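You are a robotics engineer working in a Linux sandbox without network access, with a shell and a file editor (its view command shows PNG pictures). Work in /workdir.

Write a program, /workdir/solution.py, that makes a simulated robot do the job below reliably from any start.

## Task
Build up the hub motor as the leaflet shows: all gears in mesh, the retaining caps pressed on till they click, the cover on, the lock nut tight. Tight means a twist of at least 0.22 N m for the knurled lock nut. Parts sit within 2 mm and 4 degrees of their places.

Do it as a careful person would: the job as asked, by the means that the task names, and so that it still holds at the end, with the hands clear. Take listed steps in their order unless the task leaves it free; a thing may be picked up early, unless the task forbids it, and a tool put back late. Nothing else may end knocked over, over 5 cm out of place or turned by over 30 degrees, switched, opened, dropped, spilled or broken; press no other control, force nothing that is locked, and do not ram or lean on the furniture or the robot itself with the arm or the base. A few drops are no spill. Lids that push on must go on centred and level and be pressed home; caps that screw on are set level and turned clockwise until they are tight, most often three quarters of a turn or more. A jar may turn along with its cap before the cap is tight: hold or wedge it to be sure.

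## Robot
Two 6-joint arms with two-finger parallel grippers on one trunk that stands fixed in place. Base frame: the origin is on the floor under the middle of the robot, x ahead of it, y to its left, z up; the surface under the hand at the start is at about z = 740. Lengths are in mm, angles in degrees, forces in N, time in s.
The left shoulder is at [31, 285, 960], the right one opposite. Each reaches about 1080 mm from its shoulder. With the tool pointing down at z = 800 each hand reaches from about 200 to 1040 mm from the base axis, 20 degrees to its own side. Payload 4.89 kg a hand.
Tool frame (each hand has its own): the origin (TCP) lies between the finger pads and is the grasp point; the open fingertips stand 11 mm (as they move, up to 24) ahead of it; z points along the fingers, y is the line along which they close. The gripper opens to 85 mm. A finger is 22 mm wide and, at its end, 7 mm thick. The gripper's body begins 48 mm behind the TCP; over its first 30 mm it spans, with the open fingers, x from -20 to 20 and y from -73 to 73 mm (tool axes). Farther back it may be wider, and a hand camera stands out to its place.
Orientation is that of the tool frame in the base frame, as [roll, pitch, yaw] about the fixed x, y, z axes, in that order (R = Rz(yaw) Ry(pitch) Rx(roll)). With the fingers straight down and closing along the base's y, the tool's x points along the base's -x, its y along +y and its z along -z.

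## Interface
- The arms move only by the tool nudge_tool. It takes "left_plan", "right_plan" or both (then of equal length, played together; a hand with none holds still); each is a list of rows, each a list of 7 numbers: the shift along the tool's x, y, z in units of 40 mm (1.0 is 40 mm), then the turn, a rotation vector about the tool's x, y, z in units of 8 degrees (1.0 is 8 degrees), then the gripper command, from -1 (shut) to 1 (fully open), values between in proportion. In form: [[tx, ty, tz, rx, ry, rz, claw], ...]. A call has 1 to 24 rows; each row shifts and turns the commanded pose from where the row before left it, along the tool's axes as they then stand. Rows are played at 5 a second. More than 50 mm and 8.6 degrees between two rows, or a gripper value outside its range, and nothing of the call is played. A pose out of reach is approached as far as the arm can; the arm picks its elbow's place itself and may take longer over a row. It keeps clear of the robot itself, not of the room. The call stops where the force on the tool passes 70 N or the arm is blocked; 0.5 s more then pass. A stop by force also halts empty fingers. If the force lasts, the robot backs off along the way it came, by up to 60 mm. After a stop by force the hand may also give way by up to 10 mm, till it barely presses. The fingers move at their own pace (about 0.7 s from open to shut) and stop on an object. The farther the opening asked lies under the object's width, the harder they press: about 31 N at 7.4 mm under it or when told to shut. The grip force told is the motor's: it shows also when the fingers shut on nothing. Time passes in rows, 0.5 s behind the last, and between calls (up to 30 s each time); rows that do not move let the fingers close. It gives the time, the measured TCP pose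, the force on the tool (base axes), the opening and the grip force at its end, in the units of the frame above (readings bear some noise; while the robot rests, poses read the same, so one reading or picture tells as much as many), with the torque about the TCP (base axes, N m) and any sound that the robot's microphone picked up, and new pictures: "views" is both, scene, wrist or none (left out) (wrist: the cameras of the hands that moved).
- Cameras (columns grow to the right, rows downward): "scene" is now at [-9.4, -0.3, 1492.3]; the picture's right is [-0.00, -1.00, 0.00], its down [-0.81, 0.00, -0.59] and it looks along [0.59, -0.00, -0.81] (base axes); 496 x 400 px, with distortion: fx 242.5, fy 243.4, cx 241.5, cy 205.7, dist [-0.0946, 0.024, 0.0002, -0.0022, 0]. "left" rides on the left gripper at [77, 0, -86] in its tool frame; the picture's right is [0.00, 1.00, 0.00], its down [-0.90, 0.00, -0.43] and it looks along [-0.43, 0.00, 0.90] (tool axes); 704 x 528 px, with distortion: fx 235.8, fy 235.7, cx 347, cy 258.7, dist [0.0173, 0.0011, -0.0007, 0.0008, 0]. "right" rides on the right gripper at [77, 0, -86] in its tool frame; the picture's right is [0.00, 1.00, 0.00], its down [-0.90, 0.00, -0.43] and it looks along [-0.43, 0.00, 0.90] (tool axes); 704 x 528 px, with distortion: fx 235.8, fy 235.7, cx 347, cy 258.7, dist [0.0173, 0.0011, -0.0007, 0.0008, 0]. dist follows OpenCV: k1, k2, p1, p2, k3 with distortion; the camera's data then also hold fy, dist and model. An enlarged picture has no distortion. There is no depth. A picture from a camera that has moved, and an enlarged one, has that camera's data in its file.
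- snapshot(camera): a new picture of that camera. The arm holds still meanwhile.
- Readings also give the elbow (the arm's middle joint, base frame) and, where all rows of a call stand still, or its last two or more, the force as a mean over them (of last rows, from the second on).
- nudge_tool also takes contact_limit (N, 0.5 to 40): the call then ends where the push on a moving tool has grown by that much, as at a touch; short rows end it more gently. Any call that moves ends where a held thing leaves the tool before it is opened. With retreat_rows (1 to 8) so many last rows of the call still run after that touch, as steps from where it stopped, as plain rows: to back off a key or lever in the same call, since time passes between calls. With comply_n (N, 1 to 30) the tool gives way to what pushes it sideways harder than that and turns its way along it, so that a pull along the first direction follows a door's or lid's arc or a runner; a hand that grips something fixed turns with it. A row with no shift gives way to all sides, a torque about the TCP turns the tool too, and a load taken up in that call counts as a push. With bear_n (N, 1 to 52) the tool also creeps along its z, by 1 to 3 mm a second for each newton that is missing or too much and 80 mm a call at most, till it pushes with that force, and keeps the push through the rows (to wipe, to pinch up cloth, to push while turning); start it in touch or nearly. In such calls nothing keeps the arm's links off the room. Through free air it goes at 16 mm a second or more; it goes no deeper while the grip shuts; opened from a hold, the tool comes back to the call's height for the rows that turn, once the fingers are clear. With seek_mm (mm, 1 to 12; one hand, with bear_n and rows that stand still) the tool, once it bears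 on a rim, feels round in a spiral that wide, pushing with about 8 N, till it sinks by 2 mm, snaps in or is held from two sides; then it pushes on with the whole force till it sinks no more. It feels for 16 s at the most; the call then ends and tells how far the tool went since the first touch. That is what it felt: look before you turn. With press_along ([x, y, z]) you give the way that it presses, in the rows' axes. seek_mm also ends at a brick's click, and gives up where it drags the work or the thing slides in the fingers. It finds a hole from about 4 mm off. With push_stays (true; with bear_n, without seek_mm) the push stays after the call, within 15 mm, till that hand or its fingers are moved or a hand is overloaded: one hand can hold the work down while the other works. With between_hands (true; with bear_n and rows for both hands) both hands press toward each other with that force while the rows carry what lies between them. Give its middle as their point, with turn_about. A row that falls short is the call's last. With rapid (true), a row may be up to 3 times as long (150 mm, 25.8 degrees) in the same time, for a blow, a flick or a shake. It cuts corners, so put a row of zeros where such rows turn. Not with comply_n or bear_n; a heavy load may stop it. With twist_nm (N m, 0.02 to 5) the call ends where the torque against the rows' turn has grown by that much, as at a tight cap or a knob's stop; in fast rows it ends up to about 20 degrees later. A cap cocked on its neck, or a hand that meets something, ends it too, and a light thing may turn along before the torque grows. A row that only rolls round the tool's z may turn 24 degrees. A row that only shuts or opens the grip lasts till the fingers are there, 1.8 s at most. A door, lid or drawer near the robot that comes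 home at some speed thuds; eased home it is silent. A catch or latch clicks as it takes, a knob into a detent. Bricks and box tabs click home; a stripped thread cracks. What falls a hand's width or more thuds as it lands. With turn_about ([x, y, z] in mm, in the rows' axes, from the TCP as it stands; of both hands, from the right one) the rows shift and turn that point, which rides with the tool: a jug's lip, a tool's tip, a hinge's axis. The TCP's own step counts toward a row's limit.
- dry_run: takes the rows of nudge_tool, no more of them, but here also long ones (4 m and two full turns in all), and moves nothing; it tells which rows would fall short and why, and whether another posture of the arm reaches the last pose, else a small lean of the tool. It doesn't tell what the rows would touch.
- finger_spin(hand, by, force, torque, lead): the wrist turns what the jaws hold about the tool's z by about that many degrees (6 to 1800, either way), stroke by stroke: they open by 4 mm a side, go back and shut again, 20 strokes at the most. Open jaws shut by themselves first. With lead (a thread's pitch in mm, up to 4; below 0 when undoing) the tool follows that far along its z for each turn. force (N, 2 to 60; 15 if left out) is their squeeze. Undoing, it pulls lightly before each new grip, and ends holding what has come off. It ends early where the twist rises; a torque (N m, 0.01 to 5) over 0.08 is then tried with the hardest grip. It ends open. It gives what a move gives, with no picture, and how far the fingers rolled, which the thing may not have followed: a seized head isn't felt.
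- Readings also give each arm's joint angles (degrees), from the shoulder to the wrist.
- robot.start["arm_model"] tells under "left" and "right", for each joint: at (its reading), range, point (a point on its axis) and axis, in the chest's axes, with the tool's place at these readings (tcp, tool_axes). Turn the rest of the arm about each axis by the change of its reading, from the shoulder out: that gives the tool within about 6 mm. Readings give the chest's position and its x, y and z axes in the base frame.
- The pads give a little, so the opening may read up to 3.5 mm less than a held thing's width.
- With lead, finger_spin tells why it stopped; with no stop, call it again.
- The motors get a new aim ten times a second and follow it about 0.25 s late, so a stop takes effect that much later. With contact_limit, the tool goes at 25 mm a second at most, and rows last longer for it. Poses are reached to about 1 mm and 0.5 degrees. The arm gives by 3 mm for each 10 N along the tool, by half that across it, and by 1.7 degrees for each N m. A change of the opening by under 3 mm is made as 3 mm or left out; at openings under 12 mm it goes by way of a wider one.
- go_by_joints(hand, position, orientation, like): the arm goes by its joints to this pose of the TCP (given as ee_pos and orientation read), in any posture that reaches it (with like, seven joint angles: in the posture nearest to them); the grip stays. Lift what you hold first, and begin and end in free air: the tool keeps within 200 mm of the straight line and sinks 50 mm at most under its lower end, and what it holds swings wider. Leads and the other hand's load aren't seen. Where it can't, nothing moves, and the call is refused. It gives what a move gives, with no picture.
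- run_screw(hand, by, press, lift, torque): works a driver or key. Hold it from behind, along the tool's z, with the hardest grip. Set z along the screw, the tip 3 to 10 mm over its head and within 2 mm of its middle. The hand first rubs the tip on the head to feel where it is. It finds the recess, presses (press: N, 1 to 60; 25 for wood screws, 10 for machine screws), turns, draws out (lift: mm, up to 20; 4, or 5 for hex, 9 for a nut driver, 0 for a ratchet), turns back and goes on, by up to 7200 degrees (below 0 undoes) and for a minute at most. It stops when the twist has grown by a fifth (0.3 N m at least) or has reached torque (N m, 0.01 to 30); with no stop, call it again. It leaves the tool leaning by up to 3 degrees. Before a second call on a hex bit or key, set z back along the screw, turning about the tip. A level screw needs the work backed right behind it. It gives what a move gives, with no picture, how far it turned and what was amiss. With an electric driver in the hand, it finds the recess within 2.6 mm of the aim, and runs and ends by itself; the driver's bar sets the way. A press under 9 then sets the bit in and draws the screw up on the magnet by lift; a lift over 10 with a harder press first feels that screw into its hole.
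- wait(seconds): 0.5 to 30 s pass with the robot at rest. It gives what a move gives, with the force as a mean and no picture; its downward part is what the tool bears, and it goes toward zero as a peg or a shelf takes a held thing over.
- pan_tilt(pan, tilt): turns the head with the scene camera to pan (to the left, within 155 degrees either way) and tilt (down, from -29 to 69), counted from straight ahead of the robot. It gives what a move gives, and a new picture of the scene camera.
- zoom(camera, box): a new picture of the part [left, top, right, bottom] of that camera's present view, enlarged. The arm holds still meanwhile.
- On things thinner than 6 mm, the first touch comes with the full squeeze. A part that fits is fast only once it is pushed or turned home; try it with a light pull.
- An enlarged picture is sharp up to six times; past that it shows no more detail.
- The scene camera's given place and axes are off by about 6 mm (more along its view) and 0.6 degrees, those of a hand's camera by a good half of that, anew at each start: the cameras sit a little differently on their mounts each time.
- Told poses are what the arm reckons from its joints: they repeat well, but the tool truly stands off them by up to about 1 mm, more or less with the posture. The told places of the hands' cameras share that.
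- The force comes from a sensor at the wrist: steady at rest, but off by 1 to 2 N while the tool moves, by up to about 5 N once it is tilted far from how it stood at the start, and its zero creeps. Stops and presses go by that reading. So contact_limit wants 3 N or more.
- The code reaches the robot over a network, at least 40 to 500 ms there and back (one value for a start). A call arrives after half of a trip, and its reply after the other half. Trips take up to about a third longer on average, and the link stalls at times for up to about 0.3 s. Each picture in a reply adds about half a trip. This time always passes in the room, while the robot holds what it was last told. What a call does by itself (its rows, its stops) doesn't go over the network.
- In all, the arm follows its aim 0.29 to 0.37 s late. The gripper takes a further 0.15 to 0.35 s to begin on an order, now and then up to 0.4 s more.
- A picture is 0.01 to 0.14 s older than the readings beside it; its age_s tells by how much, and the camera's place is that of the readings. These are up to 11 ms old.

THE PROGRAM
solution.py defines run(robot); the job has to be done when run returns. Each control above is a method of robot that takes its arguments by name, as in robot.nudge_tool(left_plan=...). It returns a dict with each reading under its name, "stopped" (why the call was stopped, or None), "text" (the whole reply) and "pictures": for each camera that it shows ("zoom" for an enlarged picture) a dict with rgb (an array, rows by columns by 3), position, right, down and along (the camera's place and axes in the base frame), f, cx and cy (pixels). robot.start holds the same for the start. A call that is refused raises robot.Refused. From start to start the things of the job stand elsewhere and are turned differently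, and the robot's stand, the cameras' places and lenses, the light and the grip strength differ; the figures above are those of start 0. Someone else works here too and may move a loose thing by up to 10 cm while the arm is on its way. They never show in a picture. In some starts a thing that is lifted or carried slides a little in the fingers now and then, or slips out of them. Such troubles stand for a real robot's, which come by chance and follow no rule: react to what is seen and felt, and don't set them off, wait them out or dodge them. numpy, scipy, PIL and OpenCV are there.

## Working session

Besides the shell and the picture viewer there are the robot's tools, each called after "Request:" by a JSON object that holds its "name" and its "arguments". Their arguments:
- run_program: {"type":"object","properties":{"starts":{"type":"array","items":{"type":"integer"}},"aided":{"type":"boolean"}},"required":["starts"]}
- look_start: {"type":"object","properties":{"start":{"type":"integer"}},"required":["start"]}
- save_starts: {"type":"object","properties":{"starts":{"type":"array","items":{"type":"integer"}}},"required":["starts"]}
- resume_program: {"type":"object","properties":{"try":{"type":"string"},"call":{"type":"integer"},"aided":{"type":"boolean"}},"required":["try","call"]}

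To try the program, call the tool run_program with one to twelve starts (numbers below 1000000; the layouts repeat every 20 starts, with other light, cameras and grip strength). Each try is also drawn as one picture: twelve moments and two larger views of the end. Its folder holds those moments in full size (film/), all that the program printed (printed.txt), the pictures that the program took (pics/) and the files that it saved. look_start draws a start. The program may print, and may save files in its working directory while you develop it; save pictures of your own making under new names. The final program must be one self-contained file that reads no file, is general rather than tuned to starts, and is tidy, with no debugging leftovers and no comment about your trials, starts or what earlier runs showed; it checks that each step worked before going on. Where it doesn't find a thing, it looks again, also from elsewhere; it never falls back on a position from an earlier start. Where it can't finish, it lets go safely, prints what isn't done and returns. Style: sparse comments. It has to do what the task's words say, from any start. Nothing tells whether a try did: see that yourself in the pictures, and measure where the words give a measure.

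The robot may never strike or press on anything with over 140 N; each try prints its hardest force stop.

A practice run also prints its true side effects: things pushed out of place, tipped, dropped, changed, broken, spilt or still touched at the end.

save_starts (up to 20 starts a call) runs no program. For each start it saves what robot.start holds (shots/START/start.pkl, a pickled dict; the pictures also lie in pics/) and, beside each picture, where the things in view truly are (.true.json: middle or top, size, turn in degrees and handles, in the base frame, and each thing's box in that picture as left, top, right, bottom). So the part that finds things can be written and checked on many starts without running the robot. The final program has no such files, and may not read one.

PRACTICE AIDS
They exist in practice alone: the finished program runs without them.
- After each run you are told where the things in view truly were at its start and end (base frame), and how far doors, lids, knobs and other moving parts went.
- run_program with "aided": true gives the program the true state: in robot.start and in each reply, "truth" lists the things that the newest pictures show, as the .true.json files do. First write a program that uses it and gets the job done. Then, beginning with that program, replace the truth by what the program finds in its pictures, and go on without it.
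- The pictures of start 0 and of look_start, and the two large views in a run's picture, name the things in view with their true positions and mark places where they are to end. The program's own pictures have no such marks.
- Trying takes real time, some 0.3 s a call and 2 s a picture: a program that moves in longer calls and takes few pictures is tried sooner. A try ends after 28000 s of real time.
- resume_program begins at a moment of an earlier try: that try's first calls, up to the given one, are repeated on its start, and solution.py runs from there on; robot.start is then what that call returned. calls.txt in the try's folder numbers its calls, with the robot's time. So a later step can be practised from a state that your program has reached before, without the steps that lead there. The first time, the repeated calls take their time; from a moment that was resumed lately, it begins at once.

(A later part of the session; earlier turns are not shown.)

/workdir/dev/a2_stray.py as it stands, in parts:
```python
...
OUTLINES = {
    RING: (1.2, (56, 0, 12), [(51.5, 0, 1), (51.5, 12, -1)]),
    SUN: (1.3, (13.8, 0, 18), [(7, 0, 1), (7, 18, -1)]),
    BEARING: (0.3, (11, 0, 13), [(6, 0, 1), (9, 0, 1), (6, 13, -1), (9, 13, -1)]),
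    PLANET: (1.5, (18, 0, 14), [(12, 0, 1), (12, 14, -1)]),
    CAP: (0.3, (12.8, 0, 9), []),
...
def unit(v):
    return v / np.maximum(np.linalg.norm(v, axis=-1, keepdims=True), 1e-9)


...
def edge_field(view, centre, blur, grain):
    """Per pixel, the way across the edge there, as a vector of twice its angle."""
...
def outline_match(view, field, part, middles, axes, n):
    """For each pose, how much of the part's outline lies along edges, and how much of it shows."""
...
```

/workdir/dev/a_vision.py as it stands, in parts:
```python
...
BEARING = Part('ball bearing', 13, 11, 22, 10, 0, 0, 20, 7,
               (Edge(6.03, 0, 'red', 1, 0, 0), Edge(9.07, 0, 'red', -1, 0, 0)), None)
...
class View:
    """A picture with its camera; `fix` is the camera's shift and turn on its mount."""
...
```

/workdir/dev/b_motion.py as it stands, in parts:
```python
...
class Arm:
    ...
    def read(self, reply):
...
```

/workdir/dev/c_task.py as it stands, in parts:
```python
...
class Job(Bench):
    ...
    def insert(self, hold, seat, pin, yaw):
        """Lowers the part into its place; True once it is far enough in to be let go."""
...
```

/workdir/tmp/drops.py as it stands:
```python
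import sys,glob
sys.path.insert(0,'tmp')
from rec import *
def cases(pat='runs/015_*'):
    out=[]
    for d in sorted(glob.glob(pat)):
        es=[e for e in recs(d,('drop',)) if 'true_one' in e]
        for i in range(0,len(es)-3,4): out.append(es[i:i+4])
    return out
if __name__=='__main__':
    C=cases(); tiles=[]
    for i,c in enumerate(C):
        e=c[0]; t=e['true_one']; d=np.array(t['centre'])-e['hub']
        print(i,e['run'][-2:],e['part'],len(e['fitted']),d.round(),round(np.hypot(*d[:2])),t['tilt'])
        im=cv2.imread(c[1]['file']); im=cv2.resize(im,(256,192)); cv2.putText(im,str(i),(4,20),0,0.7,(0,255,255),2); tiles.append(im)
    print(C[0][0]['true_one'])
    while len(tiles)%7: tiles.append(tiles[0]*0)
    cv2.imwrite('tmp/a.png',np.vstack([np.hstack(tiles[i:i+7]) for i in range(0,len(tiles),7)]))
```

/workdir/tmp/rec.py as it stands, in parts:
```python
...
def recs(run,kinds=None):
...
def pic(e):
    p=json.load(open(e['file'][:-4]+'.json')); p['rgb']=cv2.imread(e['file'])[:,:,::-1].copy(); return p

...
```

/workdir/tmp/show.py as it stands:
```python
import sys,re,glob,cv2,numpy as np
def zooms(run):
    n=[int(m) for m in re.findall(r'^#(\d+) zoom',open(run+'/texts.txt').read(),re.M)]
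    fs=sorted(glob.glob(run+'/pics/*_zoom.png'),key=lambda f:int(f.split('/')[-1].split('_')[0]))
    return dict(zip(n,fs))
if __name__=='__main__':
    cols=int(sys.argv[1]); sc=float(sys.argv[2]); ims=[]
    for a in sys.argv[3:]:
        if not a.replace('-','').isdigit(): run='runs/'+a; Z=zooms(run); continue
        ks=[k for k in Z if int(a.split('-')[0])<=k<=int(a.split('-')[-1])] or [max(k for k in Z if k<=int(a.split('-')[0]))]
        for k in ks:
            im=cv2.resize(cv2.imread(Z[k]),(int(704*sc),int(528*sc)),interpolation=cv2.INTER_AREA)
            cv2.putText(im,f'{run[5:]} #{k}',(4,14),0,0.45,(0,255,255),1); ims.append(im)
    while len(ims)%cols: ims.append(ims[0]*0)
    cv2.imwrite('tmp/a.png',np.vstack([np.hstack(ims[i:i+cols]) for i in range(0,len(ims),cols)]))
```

```bash
cd /workdir && cat dev/a_vision.py dev/a2_stray.py
```

```text
"""Builds up the hub motor: ring gear, sun gear, bearings, planets, caps, cover and lock nut."""
from collections import namedtuple
from contextlib import suppress

import cv2
import numpy as np
from scipy import ndimage
from scipy.optimize import least_squares
from scipy.spatial.transform import Rotation

UP = np.array([0.0, 0.0, 1.0])
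TABLE_Z = 740.0

# The hub, in mm; heights count from its plate.
PLATE_OVER_TABLE = 62.0
PLATE_R, LIP_H = 56.7, 1.5
PIN_CIRCLE, PIN_H, AXLE_H = 31.5, 20.0, 56.0

# A round edge of a part: radius, depth under the top, the tone that steps there and the sign of that
# step going outward, the way from the top face to it (0: not by the face), and the half of it that
# shows (1 far, -1 near, 0 all).
Edge = namedtuple('Edge', 'r depth tone sign way side')
Teeth = namedtuple('Teeth', 'n face root mid way')
# `width` and `depth` tell how the jaws take it, `slack` how open its height and tilt are in a fit, `seat` is
# the height of its place, `entry` how far over that it meets the hub and `release` where it is let go.
Part = namedtuple('Part', 'name height r width depth slack seat entry release edges teeth')
RING = Part('ring gear', 12, 56, 9, 9, 3, 0, 2, 0,
            (Edge(55.9, 0.6, 'pale', -1, 0, 1), Edge(55.55, 0, 'pale', -1, 0, -1)), Teeth(66, 53.3, 51.4, 50.3, -1))
SUN = Part('sun gear', 18, 15, 29.5, 12, 0, 0, 56, 7,
           (Edge(6.96, 0, 'lum', 1, -1, 0),), Teeth(18, 9.5, 11.54, 12.7, 1))
BEARING = Part('ball bearing', 13, 11, 22, 10, 0, 0, 20, 7,
               (Edge(6.03, 0, 'red', 1, 0, 0), Edge(9.07, 0, 'red', -1, 0, 0)), None)
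PLANET = Part('planet gear', 14, 19.5, 38.7, 8, 0, 0, 20, 7.5,
              (Edge(12.0, 0, 'lum', 1, -1, 0),), Teeth(24, 14.2, 16.05, 17.1, 1))
CAP = Part('retaining cap', 9, 13, 26, 7, 0, 14.2, 6, 2.2,
           (Edge(12.61, 0.6, 'lum', 1, 0, 1), Edge(12.77, 8.9, 'lum', 1, 0, -1)), None)
COVER = Part('side cover', 41, 63, 35, 13, 0, 2.8, 26, 0,
             (Edge(17.47, 0, 'lum', -1, 0, 0), Edge(62.4, 16.1, 'pale', -1, 0, 0)), None)
NUT = Part('lock nut', 12, 15, 30, 9, 0, 43.8, 12.5, 7.4,
           (Edge(7.13, 0, 'lum', 1, -1, 0), Edge(13.93, 0, 'pale', -1, 1, 0)), None)
ODDMENT = Part('unknown thing', 20, 14, 0, 0, 0, 0, 0, 0, (), None)

Pose = namedtuple('Pose', 'top axis phase support')
Sighting = namedtuple('Sighting', 'part xy score')


def rays(degrees):
    a = np.radians(degrees)
    return np.stack([np.cos(a), np.sin(a), 0 * a], -1)


def circle(n):
    return rays(np.arange(n) * 360 / n)


def wrap(a, period=360.0):
    return (a + period / 2) % period - period / 2


def tilt_of(axis):
    return np.degrees(np.arccos(min(1.0, abs(axis[2]))))


def tone(rgb, name):
    r, g, b = np.moveaxis(np.log(rgb + 10), -1, 0)
    return {'lum': (r + g + b) / 3, 'pale': b - r, 'red': r - g}[name]


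class View:
    """A picture with its camera; `fix` is the camera's shift and turn on its mount."""

    def __init__(self, picture, fix=np.zeros(6)):
        self.image = cv2.GaussianBlur(picture['rgb'].astype('f4'), (0, 0), 0.8)
        self.told_pos = np.array(picture['position'], float)
        self.told_axes = np.array([picture[k] for k in ('right', 'down', 'along')], float).T
        self.f = np.array([picture['f'], picture.get('fy') or picture['f']])
        self.c = np.array([picture['cx'], picture['cy']])
        self.dist = picture.get('dist')
        self.correct(fix)

    def correct(self, fix):
        self.pos = self.told_pos + self.told_axes @ fix[:3]
        self.axes = self.told_axes @ Rotation.from_rotvec(fix[3:], degrees=True).as_matrix()

    def slopes(self, points):
        q = (points - self.pos) @ self.axes
        return q[..., :2] / np.maximum(q[..., 2:], 1e-3)

    def project(self, points):
        s = self.slopes(points)
        if self.dist is not None:
            r2 = np.minimum((s ** 2).sum(-1, keepdims=True), 4)
            s = s * (1 + r2 * (self.dist[0] + r2 * self.dist[1]))
        return s * self.f + self.c

    def sample(self, points):
        uv = self.project(points).astype('f4')
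        return cv2.remap(self.image, uv[..., 0], uv[..., 1], cv2.INTER_LINEAR, borderValue=(np.nan,) * 3)

    def radii(self, pixels, centre, axis=UP):
        """How far from `centre` these pixels lie in the plane through it."""
        d = np.c_[(pixels - self.c) / self.f, np.ones(len(pixels))] @ self.axes.T
        hits = self.pos + d * (((centre - self.pos) @ axis) / (d @ axis))[:, None]
        return np.linalg.norm(hits - centre, axis=1)


def grid(centre, half, res):
    gx, gy = (np.arange(-int(h / res), int(h / res) + 1) * res for h in np.broadcast_to(half, 2))
    return centre + np.stack(np.broadcast_arrays(gx[:, None], gy[None, :], 0.0), -1)


def around(plane, r, n=12):
    """The map as it is r cells away, in each of n directions."""
    return np.stack([np.roll(plane, tuple(-np.round(r * u[:2]).astype(int)), (0, 1)) for u in circle(n)])


def spot_hub(view):
    """The bright plate within its dark lip: rough middle and score."""
    points = grid(np.array([600.0, 0.0, TABLE_Z + PLATE_OVER_TABLE]), (330, 450), 3.0)
    lum = tone(view.sample(points), 'lum')
    step = np.nan_to_num(around(lum, 17, 24) - around(lum, 20.7, 24))
    score = np.sort(step, 0)[2:12].mean(0)
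    return points[np.unravel_index(score.argmax(), score.shape)], score.max()


def colours(view, points, hub):
    """Maps of how the colour differs from the bare table's, and where the table can be seen."""
    log = np.log(view.sample(points) + 6)
    sx, sy = np.moveaxis(view.slopes(points), -1, 0)
    seen = framed = np.isfinite(log[..., 0]) & ((sy < 0.12) | (abs(sx) < 0.24) & (sy < 0.6))
    for r, h in ((78, -50), (78, -25), (78, -10), (66, 2), (66, 30), (20, 45), (18, 68)):
        k = (view.pos[2] - points[0, 0, 2]) / (view.pos[2] - hub[2] - h)
        seen = seen & (np.linalg.norm(points[..., :2] - view.pos[:2] - k * (hub - view.pos)[:2], axis=-1) > k * r)
    rg, gb = log[..., 0] - log[..., 1], log[..., 1] - log[..., 2]
    wood = seen & (rg + gb >= np.percentile((rg + gb)[seen], 30))
    lum, rg, gb = (np.where(seen, m - np.median(m[wood]), 0) for m in (log[..., 1], rg, gb))
    return dict(lum=lum, pale=-(rg + gb) / 0.42, red=(rg - np.maximum(gb, 0)) / 0.35, gold=(gb - rg / 2) / 0.5,
                other=np.hypot(rg, gb) / 0.3, seen=seen, framed=framed)


def apart(a, b):
    """Whether two sightings can be two things."""
    distance = np.linalg.norm(a.xy - b.xy)
    if ODDMENT in (a.part, b.part):
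        return distance > a.part.r + b.part.r
    return distance > 20 or (a.part is RING) != (b.part is RING)


def spot_parts(view, centre, half, hub):
    """Loose parts on the table, a test for places in clear view, and points on the leaflet's foot."""
    res = 1.25
    points = grid(np.r_[centre[:2], hub[2] - PLATE_OVER_TABLE + 13], half, res)
    low, high = colours(view, points, hub), colours(view, points + 14 * UP, hub)

    def at(name, r, maps=low):
        return around(maps[name], r / res)

    def all_round(*rings):
        return np.partition(np.minimum(np.min(rings, 0), 1), 4, axis=0)[:4].mean(0)

    def some(ring):
        return np.clip(ring, 0, 1).mean(0)

    def clutter(r, maps=low):
        return np.clip(np.sort(at('other', r, maps), 0)[8] - 0.25, 0, 1)

    darker = np.clip((np.median(at('lum', 22), 0) - at('lum', 5).max(0)) / 0.5, 0, 1)
    bored = np.clip((at('lum', 14) - at('lum', 8.5)).mean(0) / 0.2, 0, 1)
    scores = {
        RING: all_round(at('pale', 53.5)) - clutter(63) - clutter(35),
        SUN: (all_round(at('gold', 9.5)) + some(at('gold', 4)) + some(at('gold', 13))) / 2.4
        - some(at('gold', 22)) - clutter(26),
        BEARING: all_round(at('red', 7.6)) - clutter(20) - np.clip(low['red'] - 0.5, 0, 1),
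        PLANET: all_round(at('pale', 14.5) / 0.55) * bored - clutter(29),
        CAP: all_round(at('pale', 9), at('pale', 4)) * darker - clutter(22) - 0.3 * some(at('pale', 16)),
        COVER: all_round(at('pale', 30, high), at('pale', 59, high)) - 0.5 * some(at('pale', 67, high))
        - 0.5 * clutter(76, high),
        NUT: all_round(at('pale', 9.5), at('pale', 12)) - clutter(19)
        - np.clip(at('pale', 2.5).mean(0) - 0.4, 0, 1),
        ODDMENT: 0.4 * some(np.r_[at('other', 2), at('other', 5)] / 0.5) - 0.5 * clutter(26),
    }
    peaks = []
    for part, score in scores.items():
        score = cv2.GaussianBlur(score.astype('f4'), (0, 0), 0.8)
        for at_peak in zip(*np.nonzero((score == ndimage.maximum_filter(score, 25)) & (score > 0.35))):
            peaks.append(Sighting(part, points[at_peak][:2], float(score[at_peak])))
    found = []
    for s in sorted(peaks, key=lambda s: -s.score):
        if all(apart(s, t) for t in found):
            found.append(s)

    to_frame, to_hub = (ndimage.distance_transform_edt(np.pad(low[k], 1))[1:-1, 1:-1] * res for k in ('framed', 'seen'))

    def in_view(s):
        i, j = np.round((s.xy - points[0, 0, :2]) / res).astype(int)
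        inside = 0 <= i < to_hub.shape[0] and 0 <= j < to_hub.shape[1]
        return inside and to_frame[i, j] > s.part.r + 8 and to_hub[i, j] > s.part.r - 3

    paper = (low['pale'] > 0.3) & (low['lum'] > -0.4) & (points[..., 0] > hub[0] + 130)
    paper = cv2.morphologyEx(paper.astype('u1'), cv2.MORPH_CLOSE, np.ones((3, 3)))
    paper = cv2.morphologyEx(paper, cv2.MORPH_OPEN, np.ones((3, 45)), borderValue=0)
    first = paper.argmax(0)
    foot = [points[i, j] for j, i in enumerate(first) if i > 3 and low['seen'][i - 3, j]]
    foot = [view.pos + (p - view.pos) * (1 + 13 / (view.pos[2] - p[2])) for p in foot[::4]]
    return found, in_view, foot


def arc(view, centre, side, n):
    u = circle(n)
    away = (centre - view.pos)[:2]
    return u[side * (u[:, :2] @ away) >= 0.15 * abs(side) * np.linalg.norm(away)]


def locate(view, edges, top, reach):
    """The best match of round edges within `reach` of `top`, at its height."""
    res = 0.5 if edges[0].r > 30 else 0.25
    m = int(reach / res)
    score = 0
    for e in edges:
        plane = tone(view.sample(grid(top - e.depth * UP, reach + e.r + 2, res)), e.tone)
        gx, gy = (np.nan_to_num(g) / 0.02 for g in np.gradient(cv2.GaussianBlur(plane, (0, 0), 1.0)))
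        for u in arc(view, top, e.side, 72):
            i, j = len(plane) // 2 - m + np.round(u[:2] * e.r / res).astype(int)
            x, y = (g[i:i + 2 * m + 1, j:j + 2 * m + 1] for g in (gx, gy))
            score = score + np.tanh(e.sign * (x * u[0] + y * u[1])) - 0.5 * np.tanh(abs(x * u[1] - y * u[0]))
    i, j = np.unravel_index(score.argmax(), score.shape)
    return top + [(i - m) * res, (j - m) * res, 0]


def edge_pixels(view, edge, top, frame, spokes, reach):
    """Where the edge crosses each spoke: the first step away from the top face, or the strongest."""
    u = spokes @ frame.T
    step = (edge.way or 1) * (0.12 if edge.r > 30 else 0.06)
    m = int(reach / abs(step)) + 3
    r = edge.r + np.arange(-m, m + 1) * step
    centre = top - edge.depth * frame[:, 2]
    across = np.cross(frame[:, 2], u)[:, None]
    rgb = np.mean([view.sample(centre + k * across + u[:, None] * r[:, None]) for k in np.linspace(-.35, .35, 5)], 0)
    level = np.log(rgb + 10) if edge.way else tone(rgb, edge.tone)
    slope = np.nan_to_num((level[:, 4:] - level[:, :-4]) / (4 * step))
    slope = np.sqrt((slope ** 2).mean(2)) if edge.way else edge.sign * slope
    before, mid, after = slope[:, :-2], slope[:, 1:-1], slope[:, 2:]
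    least = np.maximum(0.15 if edge.way else 0.08, 0.15 * slope.max(1, keepdims=True))
    peak = (mid >= before) & (mid > after) & (mid > least)
    k = (peak if edge.way else peak * mid).argmax(1)
    before, mid, after = (a[np.arange(len(k)), k] for a in (before, mid, after))
    r = r[k + 3] + step * np.clip((before - after) / (2 * np.minimum(before - 2 * mid + after, -1e-6)), -1, 1)
    return view.project(centre + u * r[:, None])[peak.any(1)]


def tooth_phase(view, teeth, top, frame):
    """The bearing of one tooth, in degrees."""
    angles = np.arange(teeth.n * 12) * 30 / teeth.n
    u = (rays(angles) @ frame.T)[:, None]
    mid, face = (np.log(view.sample(top + u * (r + np.linspace(-0.4, 0.4, 5))[:, None]).mean(1) + 10)
                 for r in (teeth.mid, teeth.face))
    alike = np.nan_to_num(np.exp(-((mid - face) ** 2).sum(1) / 0.03))
    return np.degrees(np.angle((alike * np.exp(1j * teeth.n * np.radians(angles))).sum())) / teeth.n


def refine(view, part, top, axis, slack):
    """Fits the part's edges; `slack` tells how far its height (mm) and tilt (degrees) are open."""
    def frame(x):
        return Rotation.from_rotvec([x[3], x[4], 0], degrees=True).as_matrix()

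    def misfit(x):
        normal = frame(x)[:, 2]
        errors = [(view.radii(pixels, x[:3] - e.depth * normal, normal) - e.r) / (1 + e.r / 50) for e, pixels in found]
        return np.concatenate(errors + [0.1 * (x - guess)[2:] / max(slack, 1)])

    guess = np.r_[top, Rotation.align_vectors([axis], [UP])[0].as_rotvec(degrees=True)[:2]]
    x, phase, teeth = guess, 0.0, part.teeth
    for window in (1.3, 0.9, 0.6, 0.5):
        marks = [(e, arc(view, x[:3], e.side, 96)) for e in part.edges]
        if teeth and window < 1:
            phase = tooth_phase(view, teeth, x[:3], frame(x))
            gaps = rays(phase + (np.arange(teeth.n) + 0.5) * 360 / teeth.n).repeat(48 // teeth.n + 1, 0)
            marks.append((Edge(teeth.root, 0, 'lum', 0, teeth.way, 0), gaps))
        found = [(e, edge_pixels(view, e, x[:3], frame(x), spokes, window * (1 + e.r / 50))) for e, spokes in marks]
        free = 5 if slack and window < 1 else 2
        fit = least_squares(lambda y: misfit(np.r_[y, x[free:]]), x[:free], loss='cauchy', f_scale=window / 6, max_nfev=20)
        x = np.r_[fit.x, x[free:]]
    support = np.exp(-(fit.fun[:-3] / 0.2) ** 2).sum() / sum(len(spokes) for _, spokes in marks)
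    return Pose(x[:3], frame(x)[:, 2], phase, support)


def measure(view, part, top, reach, slack=0):
    """The pose of an upright part whose top is within `reach` of `top`."""
    top = locate(view, part.edges, top, reach)
    away = (top - view.pos) * [1, 1, 0]
    away /= np.linalg.norm(away)
    return max((refine(view, part, top + k * away, UP, slack) for k in (0, 1, -1)), key=lambda pose: pose.support)


def upside_down(view, top):
    """Whether the cap here shows its hole."""
    hole, face = (tone(view.sample(top + r * circle(24)[None]), 'lum') for r in (2.5, 8))
    return np.median(face) - np.percentile(hole, 25) > 0.3


def calibrate(views, hub):
    """The camera's place on its mount, the hub's middle and the misfit, from views of the plate's edge."""
    def misfit(x):
        centre, errors = np.r_[x[6:], hub[2]], []
        for view, pixels in zip(views, outlines):
            view.correct(x[:6])
            errors.append(np.maximum(view.radii(pixels, centre), view.radii(pixels, centre + LIP_H * UP)) - PLATE_R)
        return np.concatenate(errors)

    edge = Edge(PLATE_R, 0, 'lum', -1, 0, 0)
    x = np.r_[np.zeros(6), hub[:2]]
    for reach, window in ((20, 8), (8, 4), (4, 2)):
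        outlines = [edge_pixels(v, edge, locate(v, [edge], hub, reach), np.eye(3), circle(120), window) for v in views]
        x = least_squares(misfit, x, loss='soft_l1', f_scale=0.2).x
        hub, error = np.r_[x[6:], hub[2]], np.median(abs(misfit(x)))
    return x[:6], hub, error


def pin_angle(views, hub):
    """The bearing of a pin: where the outlines of all three match best."""
    angles = np.arange(-60, 60, 0.1)
    score = 0
    for view in views:
        for turn in (0, 120, 240):
            feet = hub + PIN_CIRCLE * rays(angles + turn)
            side = np.cross(feet - view.pos, UP)
            side /= np.linalg.norm(side, axis=1, keepdims=True)
            axis = feet[:, None] + np.linspace(2, PIN_H - 2, 9)[:, None] * UP
            for way in (1, -1):
                inner, outer = (tone(view.sample(axis + way * r * side[:, None]), 'lum') for r in (3.5, 4.5))
                score = score + np.tanh(np.nan_to_num(outer - inner) / 0.3).sum(1)
    return angles[ndimage.gaussian_filter1d(score, 4, mode='wrap').argmax()]


# Per part: the grain that is blurred away, its side (radius, depths of both rims under the top), and the
# circles on its faces (radius, depth, the way that face looks).
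OUTLINES = {
    RING: (1.2, (56, 0, 12), [(51.5, 0, 1), (51.5, 12, -1)]),
    SUN: (1.3, (13.8, 0, 18), [(7, 0, 1), (7, 18, -1)]),
    BEARING: (0.3, (11, 0, 13), [(6, 0, 1), (9, 0, 1), (6, 13, -1), (9, 13, -1)]),
    PLANET: (1.5, (18, 0, 14), [(12, 0, 1), (12, 14, -1)]),
    CAP: (0.3, (12.8, 0, 9), []),
    COVER: (0.3, (62.5, 16, 41), [(17.5, 0, 1), (7, 0, 1)]),
    NUT: (1.0, (14.6, 0, 12), [(7.1, 0, 1), (7.1, 12, -1)]),
}


def unit(v):
    return v / np.maximum(np.linalg.norm(v, axis=-1, keepdims=True), 1e-9)


def half_height(part, axes):
    """How far a part with its axis this way reaches under its middle."""
    return part.r * np.linalg.norm(axes[..., :2], axis=-1) + part.height / 2 * abs(axes[..., 2])


def edge_field(view, centre, blur, grain):
    """Per pixel, the way across the edge there, as a vector of twice its angle."""
    mm = view.f[0] / np.linalg.norm(centre - view.pos)
    grain = mm * max(grain, blur / 3)
    gy, gx = np.gradient(cv2.GaussianBlur(np.log(view.image + 10), (0, 0), grain) * grain / 0.03, axis=(0, 1))
    field = np.stack([(gx * gx - gy * gy).mean(2), (2 * gx * gy).mean(2)], -1)
    field /= 1 + np.linalg.norm(field, axis=-1, keepdims=True)
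    return cv2.GaussianBlur(field.astype('f4'), (0, 0), blur * mm)


def outline_match(view, field, part, middles, axes, n):
    """For each pose, how much of the part's outline lies along edges, and how much of it shows."""
    _, (radius, first, last), circles = OUTLINES[part]
    tops, axes = ((v @ view.axes).astype('f4') for v in (middles + axes * part.height / 2 - view.pos, axes))
    side = unit(np.cross(axes, tops))
    near = np.cross(axes, side)
    facing = -(axes * unit(tops)).sum(1, keepdims=True)
    c, s = rays((np.arange(n) + 0.5) * 360 / n).T[:2, None, :, None].astype('f4')
    out, along = c * near[:, None] + s * side[:, None], c * side[:, None] - s * near[:, None]
    pieces = [((tops - depth * axes)[:, None] + r * out, along,
               np.maximum(np.clip(5 * way * facing, 0, 1), (r == radius) & (c[..., 0] > 0)))
              for r, depth, way in [(radius, first, 1), (radius, last, -1)] + circles]
    pieces += [((tops - depth * axes + way * radius * side)[:, None], axes[:, None],
                np.sqrt(abs(1 - facing ** 2)) * (last - first) * n / 19 / radius)
               for depth in np.linspace(first, last, 5)[1:-1].tolist() for way in (1, -1)]
    points, tangents, weights = (np.concatenate(column, 1) for column in zip(*pieces))
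    slopes = points[..., :2] / points[..., 2:]
    tx, ty = np.moveaxis(tangents[..., :2] - slopes * tangents[..., 2:], -1, 0)
    found = cv2.remap(field, (slopes * view.f + view.c).astype('f4'), None, cv2.INTER_LINEAR)
    length = np.hypot(tx, ty) + 1e-6
    agree = (found[..., 0] * (ty * ty - tx * tx) - found[..., 1] * 2 * tx * ty) / length
    return np.array([(agree * weights).sum(1), (length * weights).sum(1)])


def find_pose(views, part, xy, hub, taken):
    """The middle and axis of a part that lies near `xy` in any way, but not at a `taken` place, and their score."""
    rng = np.random.default_rng(0)
    table, size, count = hub[2] - PLATE_OVER_TABLE, 1 + part.r / 16, 600000
    axes = unit(rng.normal(size=(count, 3)))
    axes[:, 2] = abs(axes[:, 2])
    middles = np.c_[xy + rng.uniform(-70, 70, (count, 2)), table + half_height(part, axes) + rng.uniform(-3, 95, count)]
    for blur, keep, n in ((1, 4000, 12), (1, 2000, 12), (0.6, 1000, 16), (0.4, 400, 24)) + ((0.25, 150, 24),) * 4:
        off, lift = np.linalg.norm((middles - hub)[:, :2], axis=1), middles[:, 2] - half_height(part, axes) - table
        possible = (lift > -4) & np.where(off < 66, middles[:, 2] > hub[2], (off > 70) & (lift < 45))
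        for place in taken:
            possible &= np.linalg.norm(middles - place, axis=1) > 8
        middles, axes = middles[possible], axes[possible]
        fields = [edge_field(view, np.r_[xy, table + 30], blur * size, OUTLINES[part][0]) for view in views]
        scores = np.concatenate([
            np.divide(*sum(outline_match(view, field, part, middles[i:i + 4000], axes[i:i + 4000], n)
                           for view, field in zip(views, fields))) for i in range(0, len(axes), 4000)])
        best = np.argsort(-scores)[:keep].repeat(10)
        noise = rng.normal(size=(2, len(best), 3)) * blur * size * rng.uniform(0, 1.6, (len(best), 1))
        noise[:, ::10] = 0
        middles, axes = middles[best] + noise[0], unit(axes[best] + noise[1] / part.r)
    return middles[0], axes[0], scores.max()
```

```bash
cd /workdir && cat dev/b_motion.py dev/z_debug.py dev/x_faults.py build.py dev/mk.py
```

```text
class Trouble(Exception):
    """A step that cannot be done."""


class Lost(Exception):
    """The held part has left the fingers."""


def down(yaw):
    """Fingers down; at yaw 0 the camera is on the robot's side."""
    return Rotation.from_euler('z', yaw, degrees=True).as_matrix() @ np.diag([-1.0, 1.0, -1.0])


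def pitched(degrees):
    """A lean of the tool that raises its camera."""
    return Rotation.from_euler('y', degrees, degrees=True).as_matrix()


def tips(opening):
    """How far the fingertips stand ahead of the TCP."""
    return np.interp(opening, [0, 15, 30, 45, 60, 85], [23.8, 24.1, 23.4, 21.5, 18.9, 10.7])


class Arm:
    def __init__(self, robot, side):
        self.robot, self.side, self.sign = robot, side, 1 if side == 'left' else -1
        self.claw, self.fix, self.hub, self.table = 1.0, np.zeros(6), None, None
        self.held_width, self.heard = 0, ''
        self.read(robot.start)
        self.camera = View(robot.start['pictures'][side])
        self.first_pos, self.first_rot = self.pos, self.rot

    def set_pose(self, pos, rot):
        self.pos, self.rot = pos, rot
        self.yaw = self.turn_near(np.degrees(np.arctan2(-rot[0, 1], rot[1, 1])), pos)

    def read(self, reply):
        self.set_pose(np.array(reply[self.side + '_ee_pos'], float),
                      Rotation.from_euler('xyz', reply[self.side + '_orientation'], degrees=True).as_matrix())
        self.opening = reply[self.side + '_opening']
        self.torque = reply[self.side + '_wrist_torque']
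        self.force = np.array(reply[self.side + '_ft_force'], float)  #D
        self.heard += str(reply.get('heard') or '')
        self.reply = reply  #D
        if self.opening < self.held_width - 4:
            self.held_width = 0
            raise Lost
        return reply

    def distance(self, point):
        return np.hypot(point[0] - 60, point[1] - 420 * self.sign)

    def neutral(self, point):
        """The yaw at which the wrist is in the middle of its range over this point."""
        bearing = np.arctan2(point[1] - 420 * self.sign, point[0] - 60)
        return np.degrees(bearing + self.sign * np.arcsin(min(1, 133 / self.distance(point))))

    def turn_near(self, yaw, point, period=360):
        return self.neutral(point) + wrap(yaw - self.neutral(point), period)

    def play(self, rows, **options):
        """True if all rows ran."""
        for i in range(0, len(rows), 24):
            if self.read(self.robot.nudge_tool(**{self.side + '_plan': rows[i:i + 24]}, **options))['stopped']:
                if 'as was asked' not in self.reply['stopped']: log('STOP', self.side, self.reply['stopped'], self.pos, self.force)  #D
                return False
        return True

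    def still(self, n):
        return [[0.0] * 6 + [self.claw]] * n

    def move(self, pos, yaw=None, lean=np.eye(3), step=40, settle=0, **options):
        """A straight move; `lean` tilts the tool from upright, and with no yaw it keeps its orientation."""
        shift = np.round(pos - self.pos)
        spin, tilt = 0.0, np.zeros(3)
        if yaw is not None:
            spin = np.round(2 * (yaw - self.yaw)) / 2
            tilt = Rotation.from_matrix(self.rot.T @ down(self.yaw) @ lean).as_rotvec(degrees=True)
            tilt = tilt * (abs(tilt) > 0.4)
        n = int(max(1, np.ceil(np.linalg.norm(shift) / step), np.ceil((abs(spin) + np.linalg.norm(tilt)) / 8)))
        rows, rot = [], self.rot
        for k in np.arange(1, n + 1) / n:
            after = (Rotation.from_euler('z', k * spin, degrees=True).as_matrix() @ self.rot
                     @ Rotation.from_rotvec(k * tilt, degrees=True).as_matrix())
            turn = Rotation.from_matrix(rot.T @ after).as_rotvec(degrees=True)
            rows.append(np.r_[rot.T @ shift / n / 40, turn / 8, self.claw].tolist())
            rot = after
        return self.play(rows + self.still(settle), **options)

    def rise(self, z, **options):
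        return self.pos[2] > z - 1 or self.move(np.r_[self.pos[:2], z], **options)

    def grip(self, opening):
        self.held_width = 0
        self.claw = float(np.clip(opening / 42.5 - 1, -1, 1))
        self.play(self.still(3))

    def twist(self, torque):
        """Grips and turns clockwise till the twist at rest reaches `torque`; returns the most it got to."""
        free, twists = self.torque[2], []
        self.grip(0)
        while len(twists) < 45 and max(twists, default=0) < torque:
            self.play([[0, 0, 0, 0, 0, 2 / 8, self.claw]] + self.still(1))
            twists.append(self.torque[2] - free)
        log('twists', np.array(twists))  #D
        self.grip(self.opening + 12)
        return max(twists)

    def zoom(self, box):
        view = View(self.robot.zoom(camera=self.side, box=[int(v) for v in box])['pictures']['zoom'], self.fix)
        turn = view.told_axes @ self.camera.told_axes.T
        self.set_pose(view.told_pos + turn @ (self.first_pos - self.camera.told_pos), turn @ self.first_rot)
        return view

    def look(self, point, half):
        """An enlarged view of what lies within `half` of a point."""
        camera = self.camera
        camera.correct(self.fix)
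        point = self.first_pos + self.first_rot @ self.rot.T @ (point - self.pos)
        height, width = camera.image.shape[:2]
        size = np.clip(half * camera.f[0] / ((point - camera.pos) @ camera.axes[:, 2]), 44, height / 2)
        size = size * np.r_[width / height, 1]
        middle = np.clip(camera.project(point), size, [width, height] - size)
        return self.zoom(np.r_[middle - size, middle + size])


class Hold:
    """A part in the fingers: its top and axis in the tool's frame, and a tooth's bearing from the hand's yaw."""

    def __init__(self, arm, part, top):
        self.arm, self.part, self.origin = arm, part, top
        view = arm.look(top, part.r + 16)
        record('grasp', arm, part, top)  #D
        pose = measure(view, part, top, 8, part.slack)
        free = refine(view, part, pose.top, UP, 5)
        self.bias, self.support = arm.rot.T @ (free.top - pose.top), pose.support
        self.note(pose.top, UP, pose.phase)
        log('grasp', part.name, arm.opening, self.offset, 'sup', pose.support, 'bias', self.bias)  #D

    def note(self, top, axis, phase):
        rot = self.arm.rot
        self.offset, self.phase = rot.T @ (top - self.arm.pos), phase - self.arm.yaw
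        self.axis = rot.T @ axis if tilt_of(rot.T @ axis) > 3 else -UP

    @property
    def top(self):
        return self.arm.pos + self.arm.rot @ self.offset

    def check(self):
        """Looks whether the part has slid in the fingers; True if it is still held well enough to go on."""
        arm, part = self.arm, self.part
        view = arm.look(self.top, part.r + 16)
        record('hold', arm, part, self.top)  #D
        top, axis = self.top, arm.rot @ self.axis
        pose = refine(view, part, top, axis, part.slack)
        log('hold', part.name, arm.opening, arm.rot.T @ (pose.top - top), 'sup', pose.support / self.support,  #D
            wrap(pose.phase - arm.yaw - self.phase, 360 / part.teeth.n) if part.teeth else '')  #D
        if pose.support > 0.6 * self.support and np.linalg.norm((pose.top - top)[:2]) < 0.5 + part.slack / 4:
            self.phase = pose.phase - arm.yaw
            return True
        pose = max((measure(view, part, top - k * UP, 10, 5) for k in (0, 3, 6)), key=lambda p: p.support)
        log('SLID', part.name, arm.rot.T @ (pose.top - top) - self.bias, np.degrees(arm.rot.T @ pose.axis)[:2], pose.support / self.support)  #D
        if pose.support < 0.7 * self.support:
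            arm.play(arm.still(1))
            return False
        self.note(pose.top - arm.rot @ self.bias, pose.axis, pose.phase)
        return tilt_of(self.axis) < 12 and abs(self.offset[0]) < 8 and self.offset[2] < tips(part.width) - 2.5

    def bring(self, top, yaw, **options):
        """Moves the part's top to this point, with the part upright."""
        lean = Rotation.align_vectors([-UP], [self.axis])[0].as_matrix()
        return self.arm.move(top - down(yaw) @ lean @ self.offset, yaw, lean, **options)

    def aim(self, top, yaw):
        for _ in range(3):
            self.bring(top, yaw, settle=2)
            if np.abs(self.top - top)[:2].max() < 0.6:
                break

    def lower(self, z, force):
        """Lowers the part's top to this height or till it touches; returns how much is missing."""
        if self.top[2] > z + 0.5:
            self.arm.move(self.arm.pos + (z - self.top[2]) * UP, step=1.5, settle=2, contact_limit=force)
        return self.top[2] - z

    def sink(self, z):
        """Lowers the part to this height, feeling for the way in where it catches."""
        arm = self.arm
        rests = self.part in (RING, COVER, NUT)
        for attempt, force in enumerate((7, 12, 10, 10)):
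            if attempt > 1 and self.part is PLANET:
                self.jiggle(4 * attempt - 4)
            elif attempt == 2:
                arm.play(arm.still(5), bear_n=8, seek_mm=4)
            if self.lower(z - 1.5 * rests, force) < 1.3 + 2 * rests or 'snap' in arm.heard:
                if self.part is BEARING:
                    arm.rise(arm.pos[2] + z - self.top[2], contact_limit=15)
                return True
            log('CAUGHT', self.part.name, attempt, self.top[2] - z, arm.force)  #D
        return False

    def jiggle(self, degrees):
        """Turns a gear to and fro and round a small circle under a light push."""
        k = np.arange(17) / 16
        path = np.c_[rays(720 * k)[:, :2] * np.sin(np.pi * k)[:, None] / 40, np.minimum(k * 16, 1) / 20,
                     0 * k, 0 * k, np.sin(2 * np.pi * k) * degrees / 8]
        self.arm.play([step + [self.arm.claw] for step in np.diff(path, axis=0).tolist()])


CALLS = [0, 0.0]


def log(*things):
    def show(t):
        if isinstance(t, (float, np.floating)):
            return f'{t:.2f}'
        if isinstance(t, np.ndarray):
            return '[' + ' '.join(f'{v:.2f}' for v in t.ravel()) + ']'
        return str(t)
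    with open('log.txt', 'a') as f:
        f.write(f'#{CALLS[0]} t{CALLS[1]:.0f} ' + ' '.join(show(t) for t in things) + '\n')


LAST = {}


def record(kind, arm, part, top, **more):
    import json
    entry = dict(call=CALLS[0], kind=kind, side=arm.side, part=part.name, top=top, pos=arm.pos, rot=arm.rot, fix=arm.fix,
                 hub=arm.hub, opening=arm.opening, truth=LAST.get('truth'), **more)
    with open('records.txt', 'a') as f:
        f.write(json.dumps(entry, default=lambda a: a.tolist()) + '\n')


class Counted:
    def __init__(self, robot):
        self._robot = robot

    def __getattr__(self, name):
        thing = getattr(self._robot, name)
        if name in ('start', 'Refused'):
            return thing

        def call(**kw):
            reply = thing(**kw)
            CALLS[0] += 1
            LAST['truth'] = reply.get('truth')
            CALLS[1] = reply.get('time_s', CALLS[1])
            sounds = {k: v for k, v in reply.items() if 'sound' in k or 'heard' in k}
            if sounds:
                log('SOUND', sounds)
            with open('texts.txt', 'a') as f:
                f.write(f'#{CALLS[0]} {name} {reply.get("text")}\n')
            return reply
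        return call


plain_run = run


def run(robot):
    plain_run(Counted(robot))


def FAULT(job, hold, where, seat=None):
    pass


def true_near(part, point):
    near = [t for t in LAST.get('truth') or [] if part.name in t['name']]
    if near:
        t = min(near, key=lambda t: np.linalg.norm(t['centre'] - point))
        return f"true {(t['centre'] - point).round(1)} tilt {t['tilt']}"

STATE = dict(rng=None, plan={}, done=set())
RATE = 0.3


def FAULT(job, hold, where, seat=None):
    arm, part = hold.arm, hold.part
    if STATE['rng'] is None:
        STATE['rng'] = np.random.default_rng(int(abs(arm.first_pos[0] * 10 + arm.first_pos[1] * 1000)) + 1)
    rng, k = STATE['rng'], len(job.fitted)
    if k not in STATE['plan']:
        STATE['plan'][k] = rng.choice(['way', 'way', 'hub', 'hub', 'over']) if rng.random() < RATE else None
    if STATE['plan'][k] != where or k in STATE['done']:
        return
    STATE['done'].add(k)
    if where == 'way':
        others = [s for s in job.sightings if s.part is not ODDMENT and s.score > 0.6 and 20 < np.linalg.norm(s.xy - hold.top[:2]) < 260
                  and np.linalg.norm(s.xy - job.hub[:2]) > 110 + part.r and s.xy[0] < job.hub[0] + 140]
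        if not others:
            return
        s = others[rng.integers(len(others))]
        xy = s.xy + rays(rng.uniform(0, 360))[:2] * (s.part.r + part.r) * np.sqrt(rng.uniform(0.05, 0.8))
        job.travel(arm, np.r_[xy + (arm.pos - hold.top)[:2], arm.table + 190], arm.yaw)
        hold.bring(np.r_[xy, arm.table + max(27, s.part.height + 8) + part.height], arm.yaw)
        where += ' ' + s.part.name
    elif where == 'hub':
        top = hold.top
        hold.bring(np.r_[seat[:2] + (top - seat)[:2] * rng.uniform(0.05, 0.45), top[2]], arm.yaw, step=15)
    else:
        hold.bring(hold.top + rays(rng.uniform(0, 360)) * rng.uniform(0, 5), arm.yaw)
    log('FAULT', k, part.name, where, hold.top - arm.hub)
    print('F', part.name.split()[0], where.split()[0], end='; ')
    arm.claw = (part.width + (8 if part is not RING else 20)) / 42.5 - 1
    arm.play(arm.still(5))
    arm.claw = -1.0
    arm.play(arm.still(5))
import sys,re
final='final' in sys.argv
s=''.join(open(f'dev/{n}.py').read() for n in ['a_vision','a2_stray','b_motion','c_task']+([] if final else ['z_debug']))
if final: s=''.join(l for l in s.splitlines(True) if not l.rstrip().endswith('#D'))
open('solution.py','w').write(s); compile(s,'solution.py','exec'); print(len(s.splitlines()),'lines')
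"""python3 dev/mk.py FILE : dev build + FILE appended (FILE defines run)"""
import sys
s=''.join(open(f'dev/{n}.py').read() for n in ['a_vision','a2_stray','b_motion','c_task','z_debug'])+'''

class Resumed(Counted):
    def __init__(self, robot):
        super().__init__(robot)
        self.start = dict(robot.nudge_tool(left_plan=[[0] * 6 + [CLAWS[0]]], right_plan=[[0] * 6 + [CLAWS[1]]], views='both'))
'''+open(sys.argv[1]).read()
open('solution.py','w').write(s); compile(s,'s','exec')
```

```bash
cd /workdir && grep -n "def inspect" -A32 tmp/c_task_ctx3.py; cat tmp/t_search.py; cat tmp/rec.py; cat tmp/showd.py; cat tmp/rlog.sh
```

```text
310:    def inspect(self, arm, part, seat):
311-        """Looks at the hub from between two pins; True if the part is seen in its place."""
312-        arm.rise(arm.hub[2] + 95)
313-        arm.grip(85)
314-        arm.move(arm.hub + 95 * UP, arm.turn_near(self.pins[0] + 60, arm.hub, 120), settle=3)
315-        view = arm.look(arm.hub + 12 * UP, 70)
316-        record('inspect', arm, part, seat, pins=self.pins)  #D
317-        if part is not COVER and part is not NUT:
318-            ring = measure(view, RING, arm.hub + RING.height * UP, 3)
319-            self.ring = ring.phase
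320-            self.sun = tooth_phase(view, SUN.teeth, arm.hub + SUN.height * UP, np.eye(3))
321-        pose = measure(view, part, seat, 3)
322-        log('inspect', part.name, pose.top - seat, pose.support, 'ring', self.ring, 'sun', self.sun)  #D
323-        return pose.support > 0.3 and np.linalg.norm(pose.top - seat) < 1.6
324-
325-    def fit(self, part, pin=None):
326-        yaw = self.pins[0] + 30 * (part is RING) if pin is None else wrap(pin, 180)
327-        aside = 0 if pin is None else rays(pin)
328-        for _ in range(6):
329-            hold = self.pick(part, (self.hub + 130 * aside)[:2], yaw)
330-            arm = hold.arm
331-            arm.heard = ''
332-            seat = arm.hub + (part.seat + part.height) * UP + PIN_CIRCLE * aside
333-            try:
334-                if not (self.carry(hold, seat, pin, yaw) and self.insert(hold, seat, pin, yaw)):
335-                    self.put_back(hold)
336-                    continue
337-            except Lost:
338-                log('LOST', part.name, hold.top - arm.hub)  #D
339-                study_drop(self, arm, part, hold.top)  #D
340-                if self.inspect(arm, part, seat):
341-                    log('fell into place')  #D
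342-                else:
import sys,time
sys.path.insert(0,'tmp')
from drops import *
import os
exec(open('dev/a_vision.py').read()); exec(open('dev/a2_stray.py').read())
PAT='runs/015_*'
for kv in sys.argv[2:]: exec(kv)
PARTS={p.name:p for p in OUTLINES}
def one(job):
    cv2.setNumThreads(1)
    i,other=job if isinstance(job,tuple) else (job,None)
    c=C[i]; e=c[0]; part=other or PARTS[e['part']]; t=e['true_one']; hub=e['hub']
    views=[View(pic(x),x['fix']) for x in c]
    onhub=np.linalg.norm((e['top']-hub)[:2])<3
    seats=[hub+(PARTS[n].seat+PARTS[n].height/2)*UP+(0 if a is None else 31.5*rays(a)) for n,a in e['fitted'] if n==part.name]
    t0=time.time(); m,a,s=find_pose(views,part,e['top'][:2],hub,seats)
    truths=[x for y in c for x in y['truth'] if other or part.name in x['name']]
    tt=min(truths,key=lambda x:np.linalg.norm(x['centre']-m))
    err=m-tt['centre']
    if other: return f"{i:2d} FALSE {part.name:14s} s {s:.2f} at {(m-hub).round()} tilt {tilt_of(a):.0f} near {tt['name']} {np.linalg.norm(err):.0f}"
    return f"{i:2d} {part.name[:8]:8s} {'HUB' if onhub else '   '} err {np.linalg.norm(err):.1f} tilt {tilt_of(a):.0f}/{tt['tilt']} s {s:.2f} {'' if np.linalg.norm(np.subtract(tt['centre'],t['centre']))<3 else 'other'} {time.time()-t0:.0f}s {'' if np.linalg.norm(err)<3.5 else 'BAD'}"
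C=cases(PAT)
from multiprocessing import Pool
ids=range(len(C)) if sys.argv[1]=='all' else eval(sys.argv[1])
with Pool(os.cpu_count()) as p: out=p.map(one,ids)
for i in range(0,len(out),2): print(' | '.join(f'{o:60s}' for o in out[i:i+2]))
import sys; sys.path[:0]=['dev','tmp']
import json,numpy as np,cv2,glob
from show import zooms
np.set_printoptions(suppress=True,linewidth=200,precision=2)
def recs(run,kinds=None):
    Z=zooms(run); out=[]
    for l in open(run+'/records.txt'):
        e=json.loads(l)
        if kinds and e['kind'] not in kinds: continue
        for k in('top','pos','rot','fix','hub'): e[k]=np.array(e[k])
        e['file']=Z[e['call']]; e['run']=run; e['true']=None
        c=[t for t in e['truth'] or [] if e['part'] in t['name']]
        if c: e['true']=min(c,key=lambda t:np.linalg.norm(t['centre']-e['top']))
        out.append(e)
    return out
def pic(e):
    p=json.load(open(e['file'][:-4]+'.json')); p['rgb']=cv2.imread(e['file'])[:,:,::-1].copy(); return p

def tool(e,v):
    """tool pose from the picture's camera"""
    import re
    r=e['run']; p=json.load(open(f"{r}/pics/000_{e['side']}.json"))
    A=np.array([[0,1,0],[-.9026,0,-.4306],[-.4306,0,.9026]]).T
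    rot=v.told_axes@A.T
    return v.told_pos-rot@[77,0,-86.],rot
import sys
sys.path.insert(0,'tmp')
from rec import *
run=sys.argv[1]; calls=[int(a) for a in sys.argv[2:]]
es=recs('runs/'+run,('drop',)); rows=[]
for c in calls:
    g=[e for e in es if e['call']<=c][-4:]
    rows.append(np.hstack([cv2.resize(cv2.imread(e['file'])[44:484,132:572],(400,400)) for e in g]))
cv2.imwrite('tmp/a.png',np.vstack(rows))
for f in runs/$1/log.txt; do echo "== $f"; grep -E 'FAULT|LOST|stray|MISSED|NOT THERE|PUT|STUCK|STOP' $f | grep -v 'held thing left' | sed -E 's/ t[0-9]+ / /; s/(\.[0-9])[0-9]/\1/g; s/ (gear|bearing)//; s/retaining //' | grep -v -E '^#[0-9]+ (LOST [a-z]+ .*\[|NOT THERE)' | cut -c1-150 | head -${2:-30}; done
```

```bash
cd /workdir && ls runs | tail -12; grep -n "stray\|LOST\|FAULT\|MISSED\|NOT THERE" runs/017_start64/log.txt | tail -40
```

```text
016_start57
016_start58
016_start59
016_start60
017_start61
017_start62
017_start63
017_start64
017_start65
017_start66
017_start67
017_start68
25:#123 t220 FAULT 1 sun gear over [-1.25 -3.56 78.88]
26:#125 t224 LOST sun gear [-1.15 -3.46 78.88]
28:#139 t250 NOT THERE sun gear
29:#149 t272 stray sun gear [-3.39 -3.35] [-16.94 -28.56 9.01] [0.03 0.02 1.00] 0.71 true [-1.8 -0.  -0.3] tilt 180
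30:#149 t272 stray grasp 3.23 [594.24 -72.89 831.73] 60.55 0 -2.03
31:#154 t297 stray grip [-0.14 0.39 1.07] 29.60 [-0.20 0.10 0.60]
32:#159 t311 stray laid [-0.15 0.28 -0.03] [-0.40 -0.70 0.20] [0.01 -0.01 1.00]
33:#172 t338 stray sun gear [-200.84 54.49] [-202.76 53.82 -54.61] [0.11 0.02 0.99] 0.87 None
57:#261 t496 FAULT 3 ball bearing hub [-10.58 38.62 41.82]
58:#263 t500 LOST ball bearing [-10.60 38.71 41.83]
59:#265 t504 NOT THERE ball bearing
60:#275 t522 stray ball bearing [-10.60 38.71] [16.08 17.30 11.26] [0.62 0.78 -0.02] 0.52 None
61:#275 t522 stray grasp 10.55 [620.48 -36.68 833.62] 47.24 -15 55.00
62:#279 t546 stray grip [-2.38 -3.02 12.88] 31.60 [0.00 -0.50 0.70]
63:#292 t571 stray ball bearing [-10.60 38.71] [-48.99 -22.85 1.60] [-0.84 -0.41 0.37] 0.37 None
64:#301 t602 stray ball bearing [0.00 0.00] [46.14 17.98 5.15] [0.92 0.37 0.09] 0.36 None
84:#371 t742 stray ball bearing [0.00 0.00] [46.01 18.22 4.62] [0.92 0.38 0.09] 0.35 None
85:#380 t772 stray ball bearing [61.18 -68.88] [33.03 2.18 14.14] [-0.06 -0.63 0.77] 0.38 None
86:#389 t802 stray ball bearing [-70.54 -57.01] [-24.29 -44.10 7.61] [0.47 0.88 -0.06] 0.32 None
87:#398 t832 stray ball bearing [-68.30 60.38] [-18.96 25.83 1.23] [0.41 -0.01 0.91] 0.39 None
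88:#407 t863 stray ball bearing [163.29 -256.32] [163.69 -255.88 -56.17] [-0.01 0.02 1.00] 0.35 None
89:#416 t894 stray ball bearing [-23.89 339.20] [-23.37 339.02 -57.40] [0.12 -0.15 0.98] 0.30 None
90:#425 t926 stray ball bearing [-117.54 -374.85] [-114.32 -374.11 -53.85] [0.57 -0.29 0.77] 0.31 None
91:#434 t956 stray ball bearing [74.54 -172.57] [75.01 -172.97 -55.96] [0.01 0.01 1.00] 0.34 None
92:#443 t987 stray ball bearing [113.29 44.93] [57.62 24.63 3.30] [0.92 0.39 -0.02] 0.37 None
93:#452 t1017 stray ball bearing [84.54 -250.07] [74.87 -172.57 -49.58] [-0.35 0.57 0.74] 0.34 None
94:#461 t1048 stray ball bearing [-17.96 -187.57] [-19.41 -191.12 -53.65] [-0.63 -0.04 0.78] 0.31 None
95:#470 t1080 stray ball bearing [113.03 159.82] [108.67 159.70 -29.92] [0.37 0.25 0.89] 0.31 None
```

```bash
cd /workdir && cat > tmp/t64.py <<'E'
import sys,time
sys.path.insert(0,'tmp')
from rec import *
exec(open('dev/a_vision.py').read()); exec(open('dev/a2_stray.py').read())
es=recs('runs/017_start64',('drop',))
def grp(c): return [e for e in es if e['call']<=c][-4:]
def local(views,part,m,a,hub,blur=0.25):
    rng=np.random.default_rng(0); size=1+part.r/16
    M=m+rng.normal(size=(4000,3))*2; A=unit(a+rng.normal(size=(4000,3))*0.15)
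    out=[]
    for blur in (1,0.6,0.4,0.25,0.25,0.25):
        fields=[edge_field(v,m,blur*size,OUTLINES[part][0]) for v in views]
        per=[outline_match(v,f,part,M,A,24) for v,f in zip(views,fields)]
        s=np.divide(*sum(per)); b=np.argsort(-s)[:200].repeat(10)
        out.append(round(float(s.max()),2)); pv=[round(float(p[0,b[0]]/p[1,b[0]]),2) for p in per]
        noise=rng.normal(size=(2,len(b),3))*blur*size*rng.uniform(0,1.6,(len(b),1)); noise[:,::10]=0
        M,A=M[b]+noise[0],unit(A[b]+noise[1]/part.r)
    return (M[0]-hub).round(1),A[0].round(2),out,pv
for c in (275,292,301,371):
    g=grp(c); views=[View(pic(x),x['fix']) for x in g]; hub=g[0]['hub']
    print(c,local(views,BEARING,hub+[16.08,17.3,11.26],np.array([.62,.78,0]),hub))
E
python3 tmp/t64.py; python3 tmp/showd.py 017_start64 275 292
```

```text
275 (array([16.2, 17.2, 10.9]), array([ 0.62,  0.79, -0.03]), [0.29, 0.38, 0.45, 0.52, 0.52, 0.52], [0.64, 0.62, 0.31, 0.52])
292 (array([16.2, 17.3, 10.9]), array([ 0.62,  0.78, -0.01]), [0.29, 0.37, 0.43, 0.5, 0.5, 0.5], [0.63, 0.58, 0.33, 0.49])
301 (array([16.2, 17.2, 10.9]), array([0.64, 0.77, 0.  ]), [0.26, 0.34, 0.41, 0.48, 0.48, 0.48], [0.62, 0.52, 0.24, 0.67])
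371 (array([16.2, 17.4, 10.8]), array([0.63, 0.78, 0.01]), [0.27, 0.34, 0.41, 0.47, 0.48, 0.48], [0.63, 0.51, 0.24, 0.63])
```

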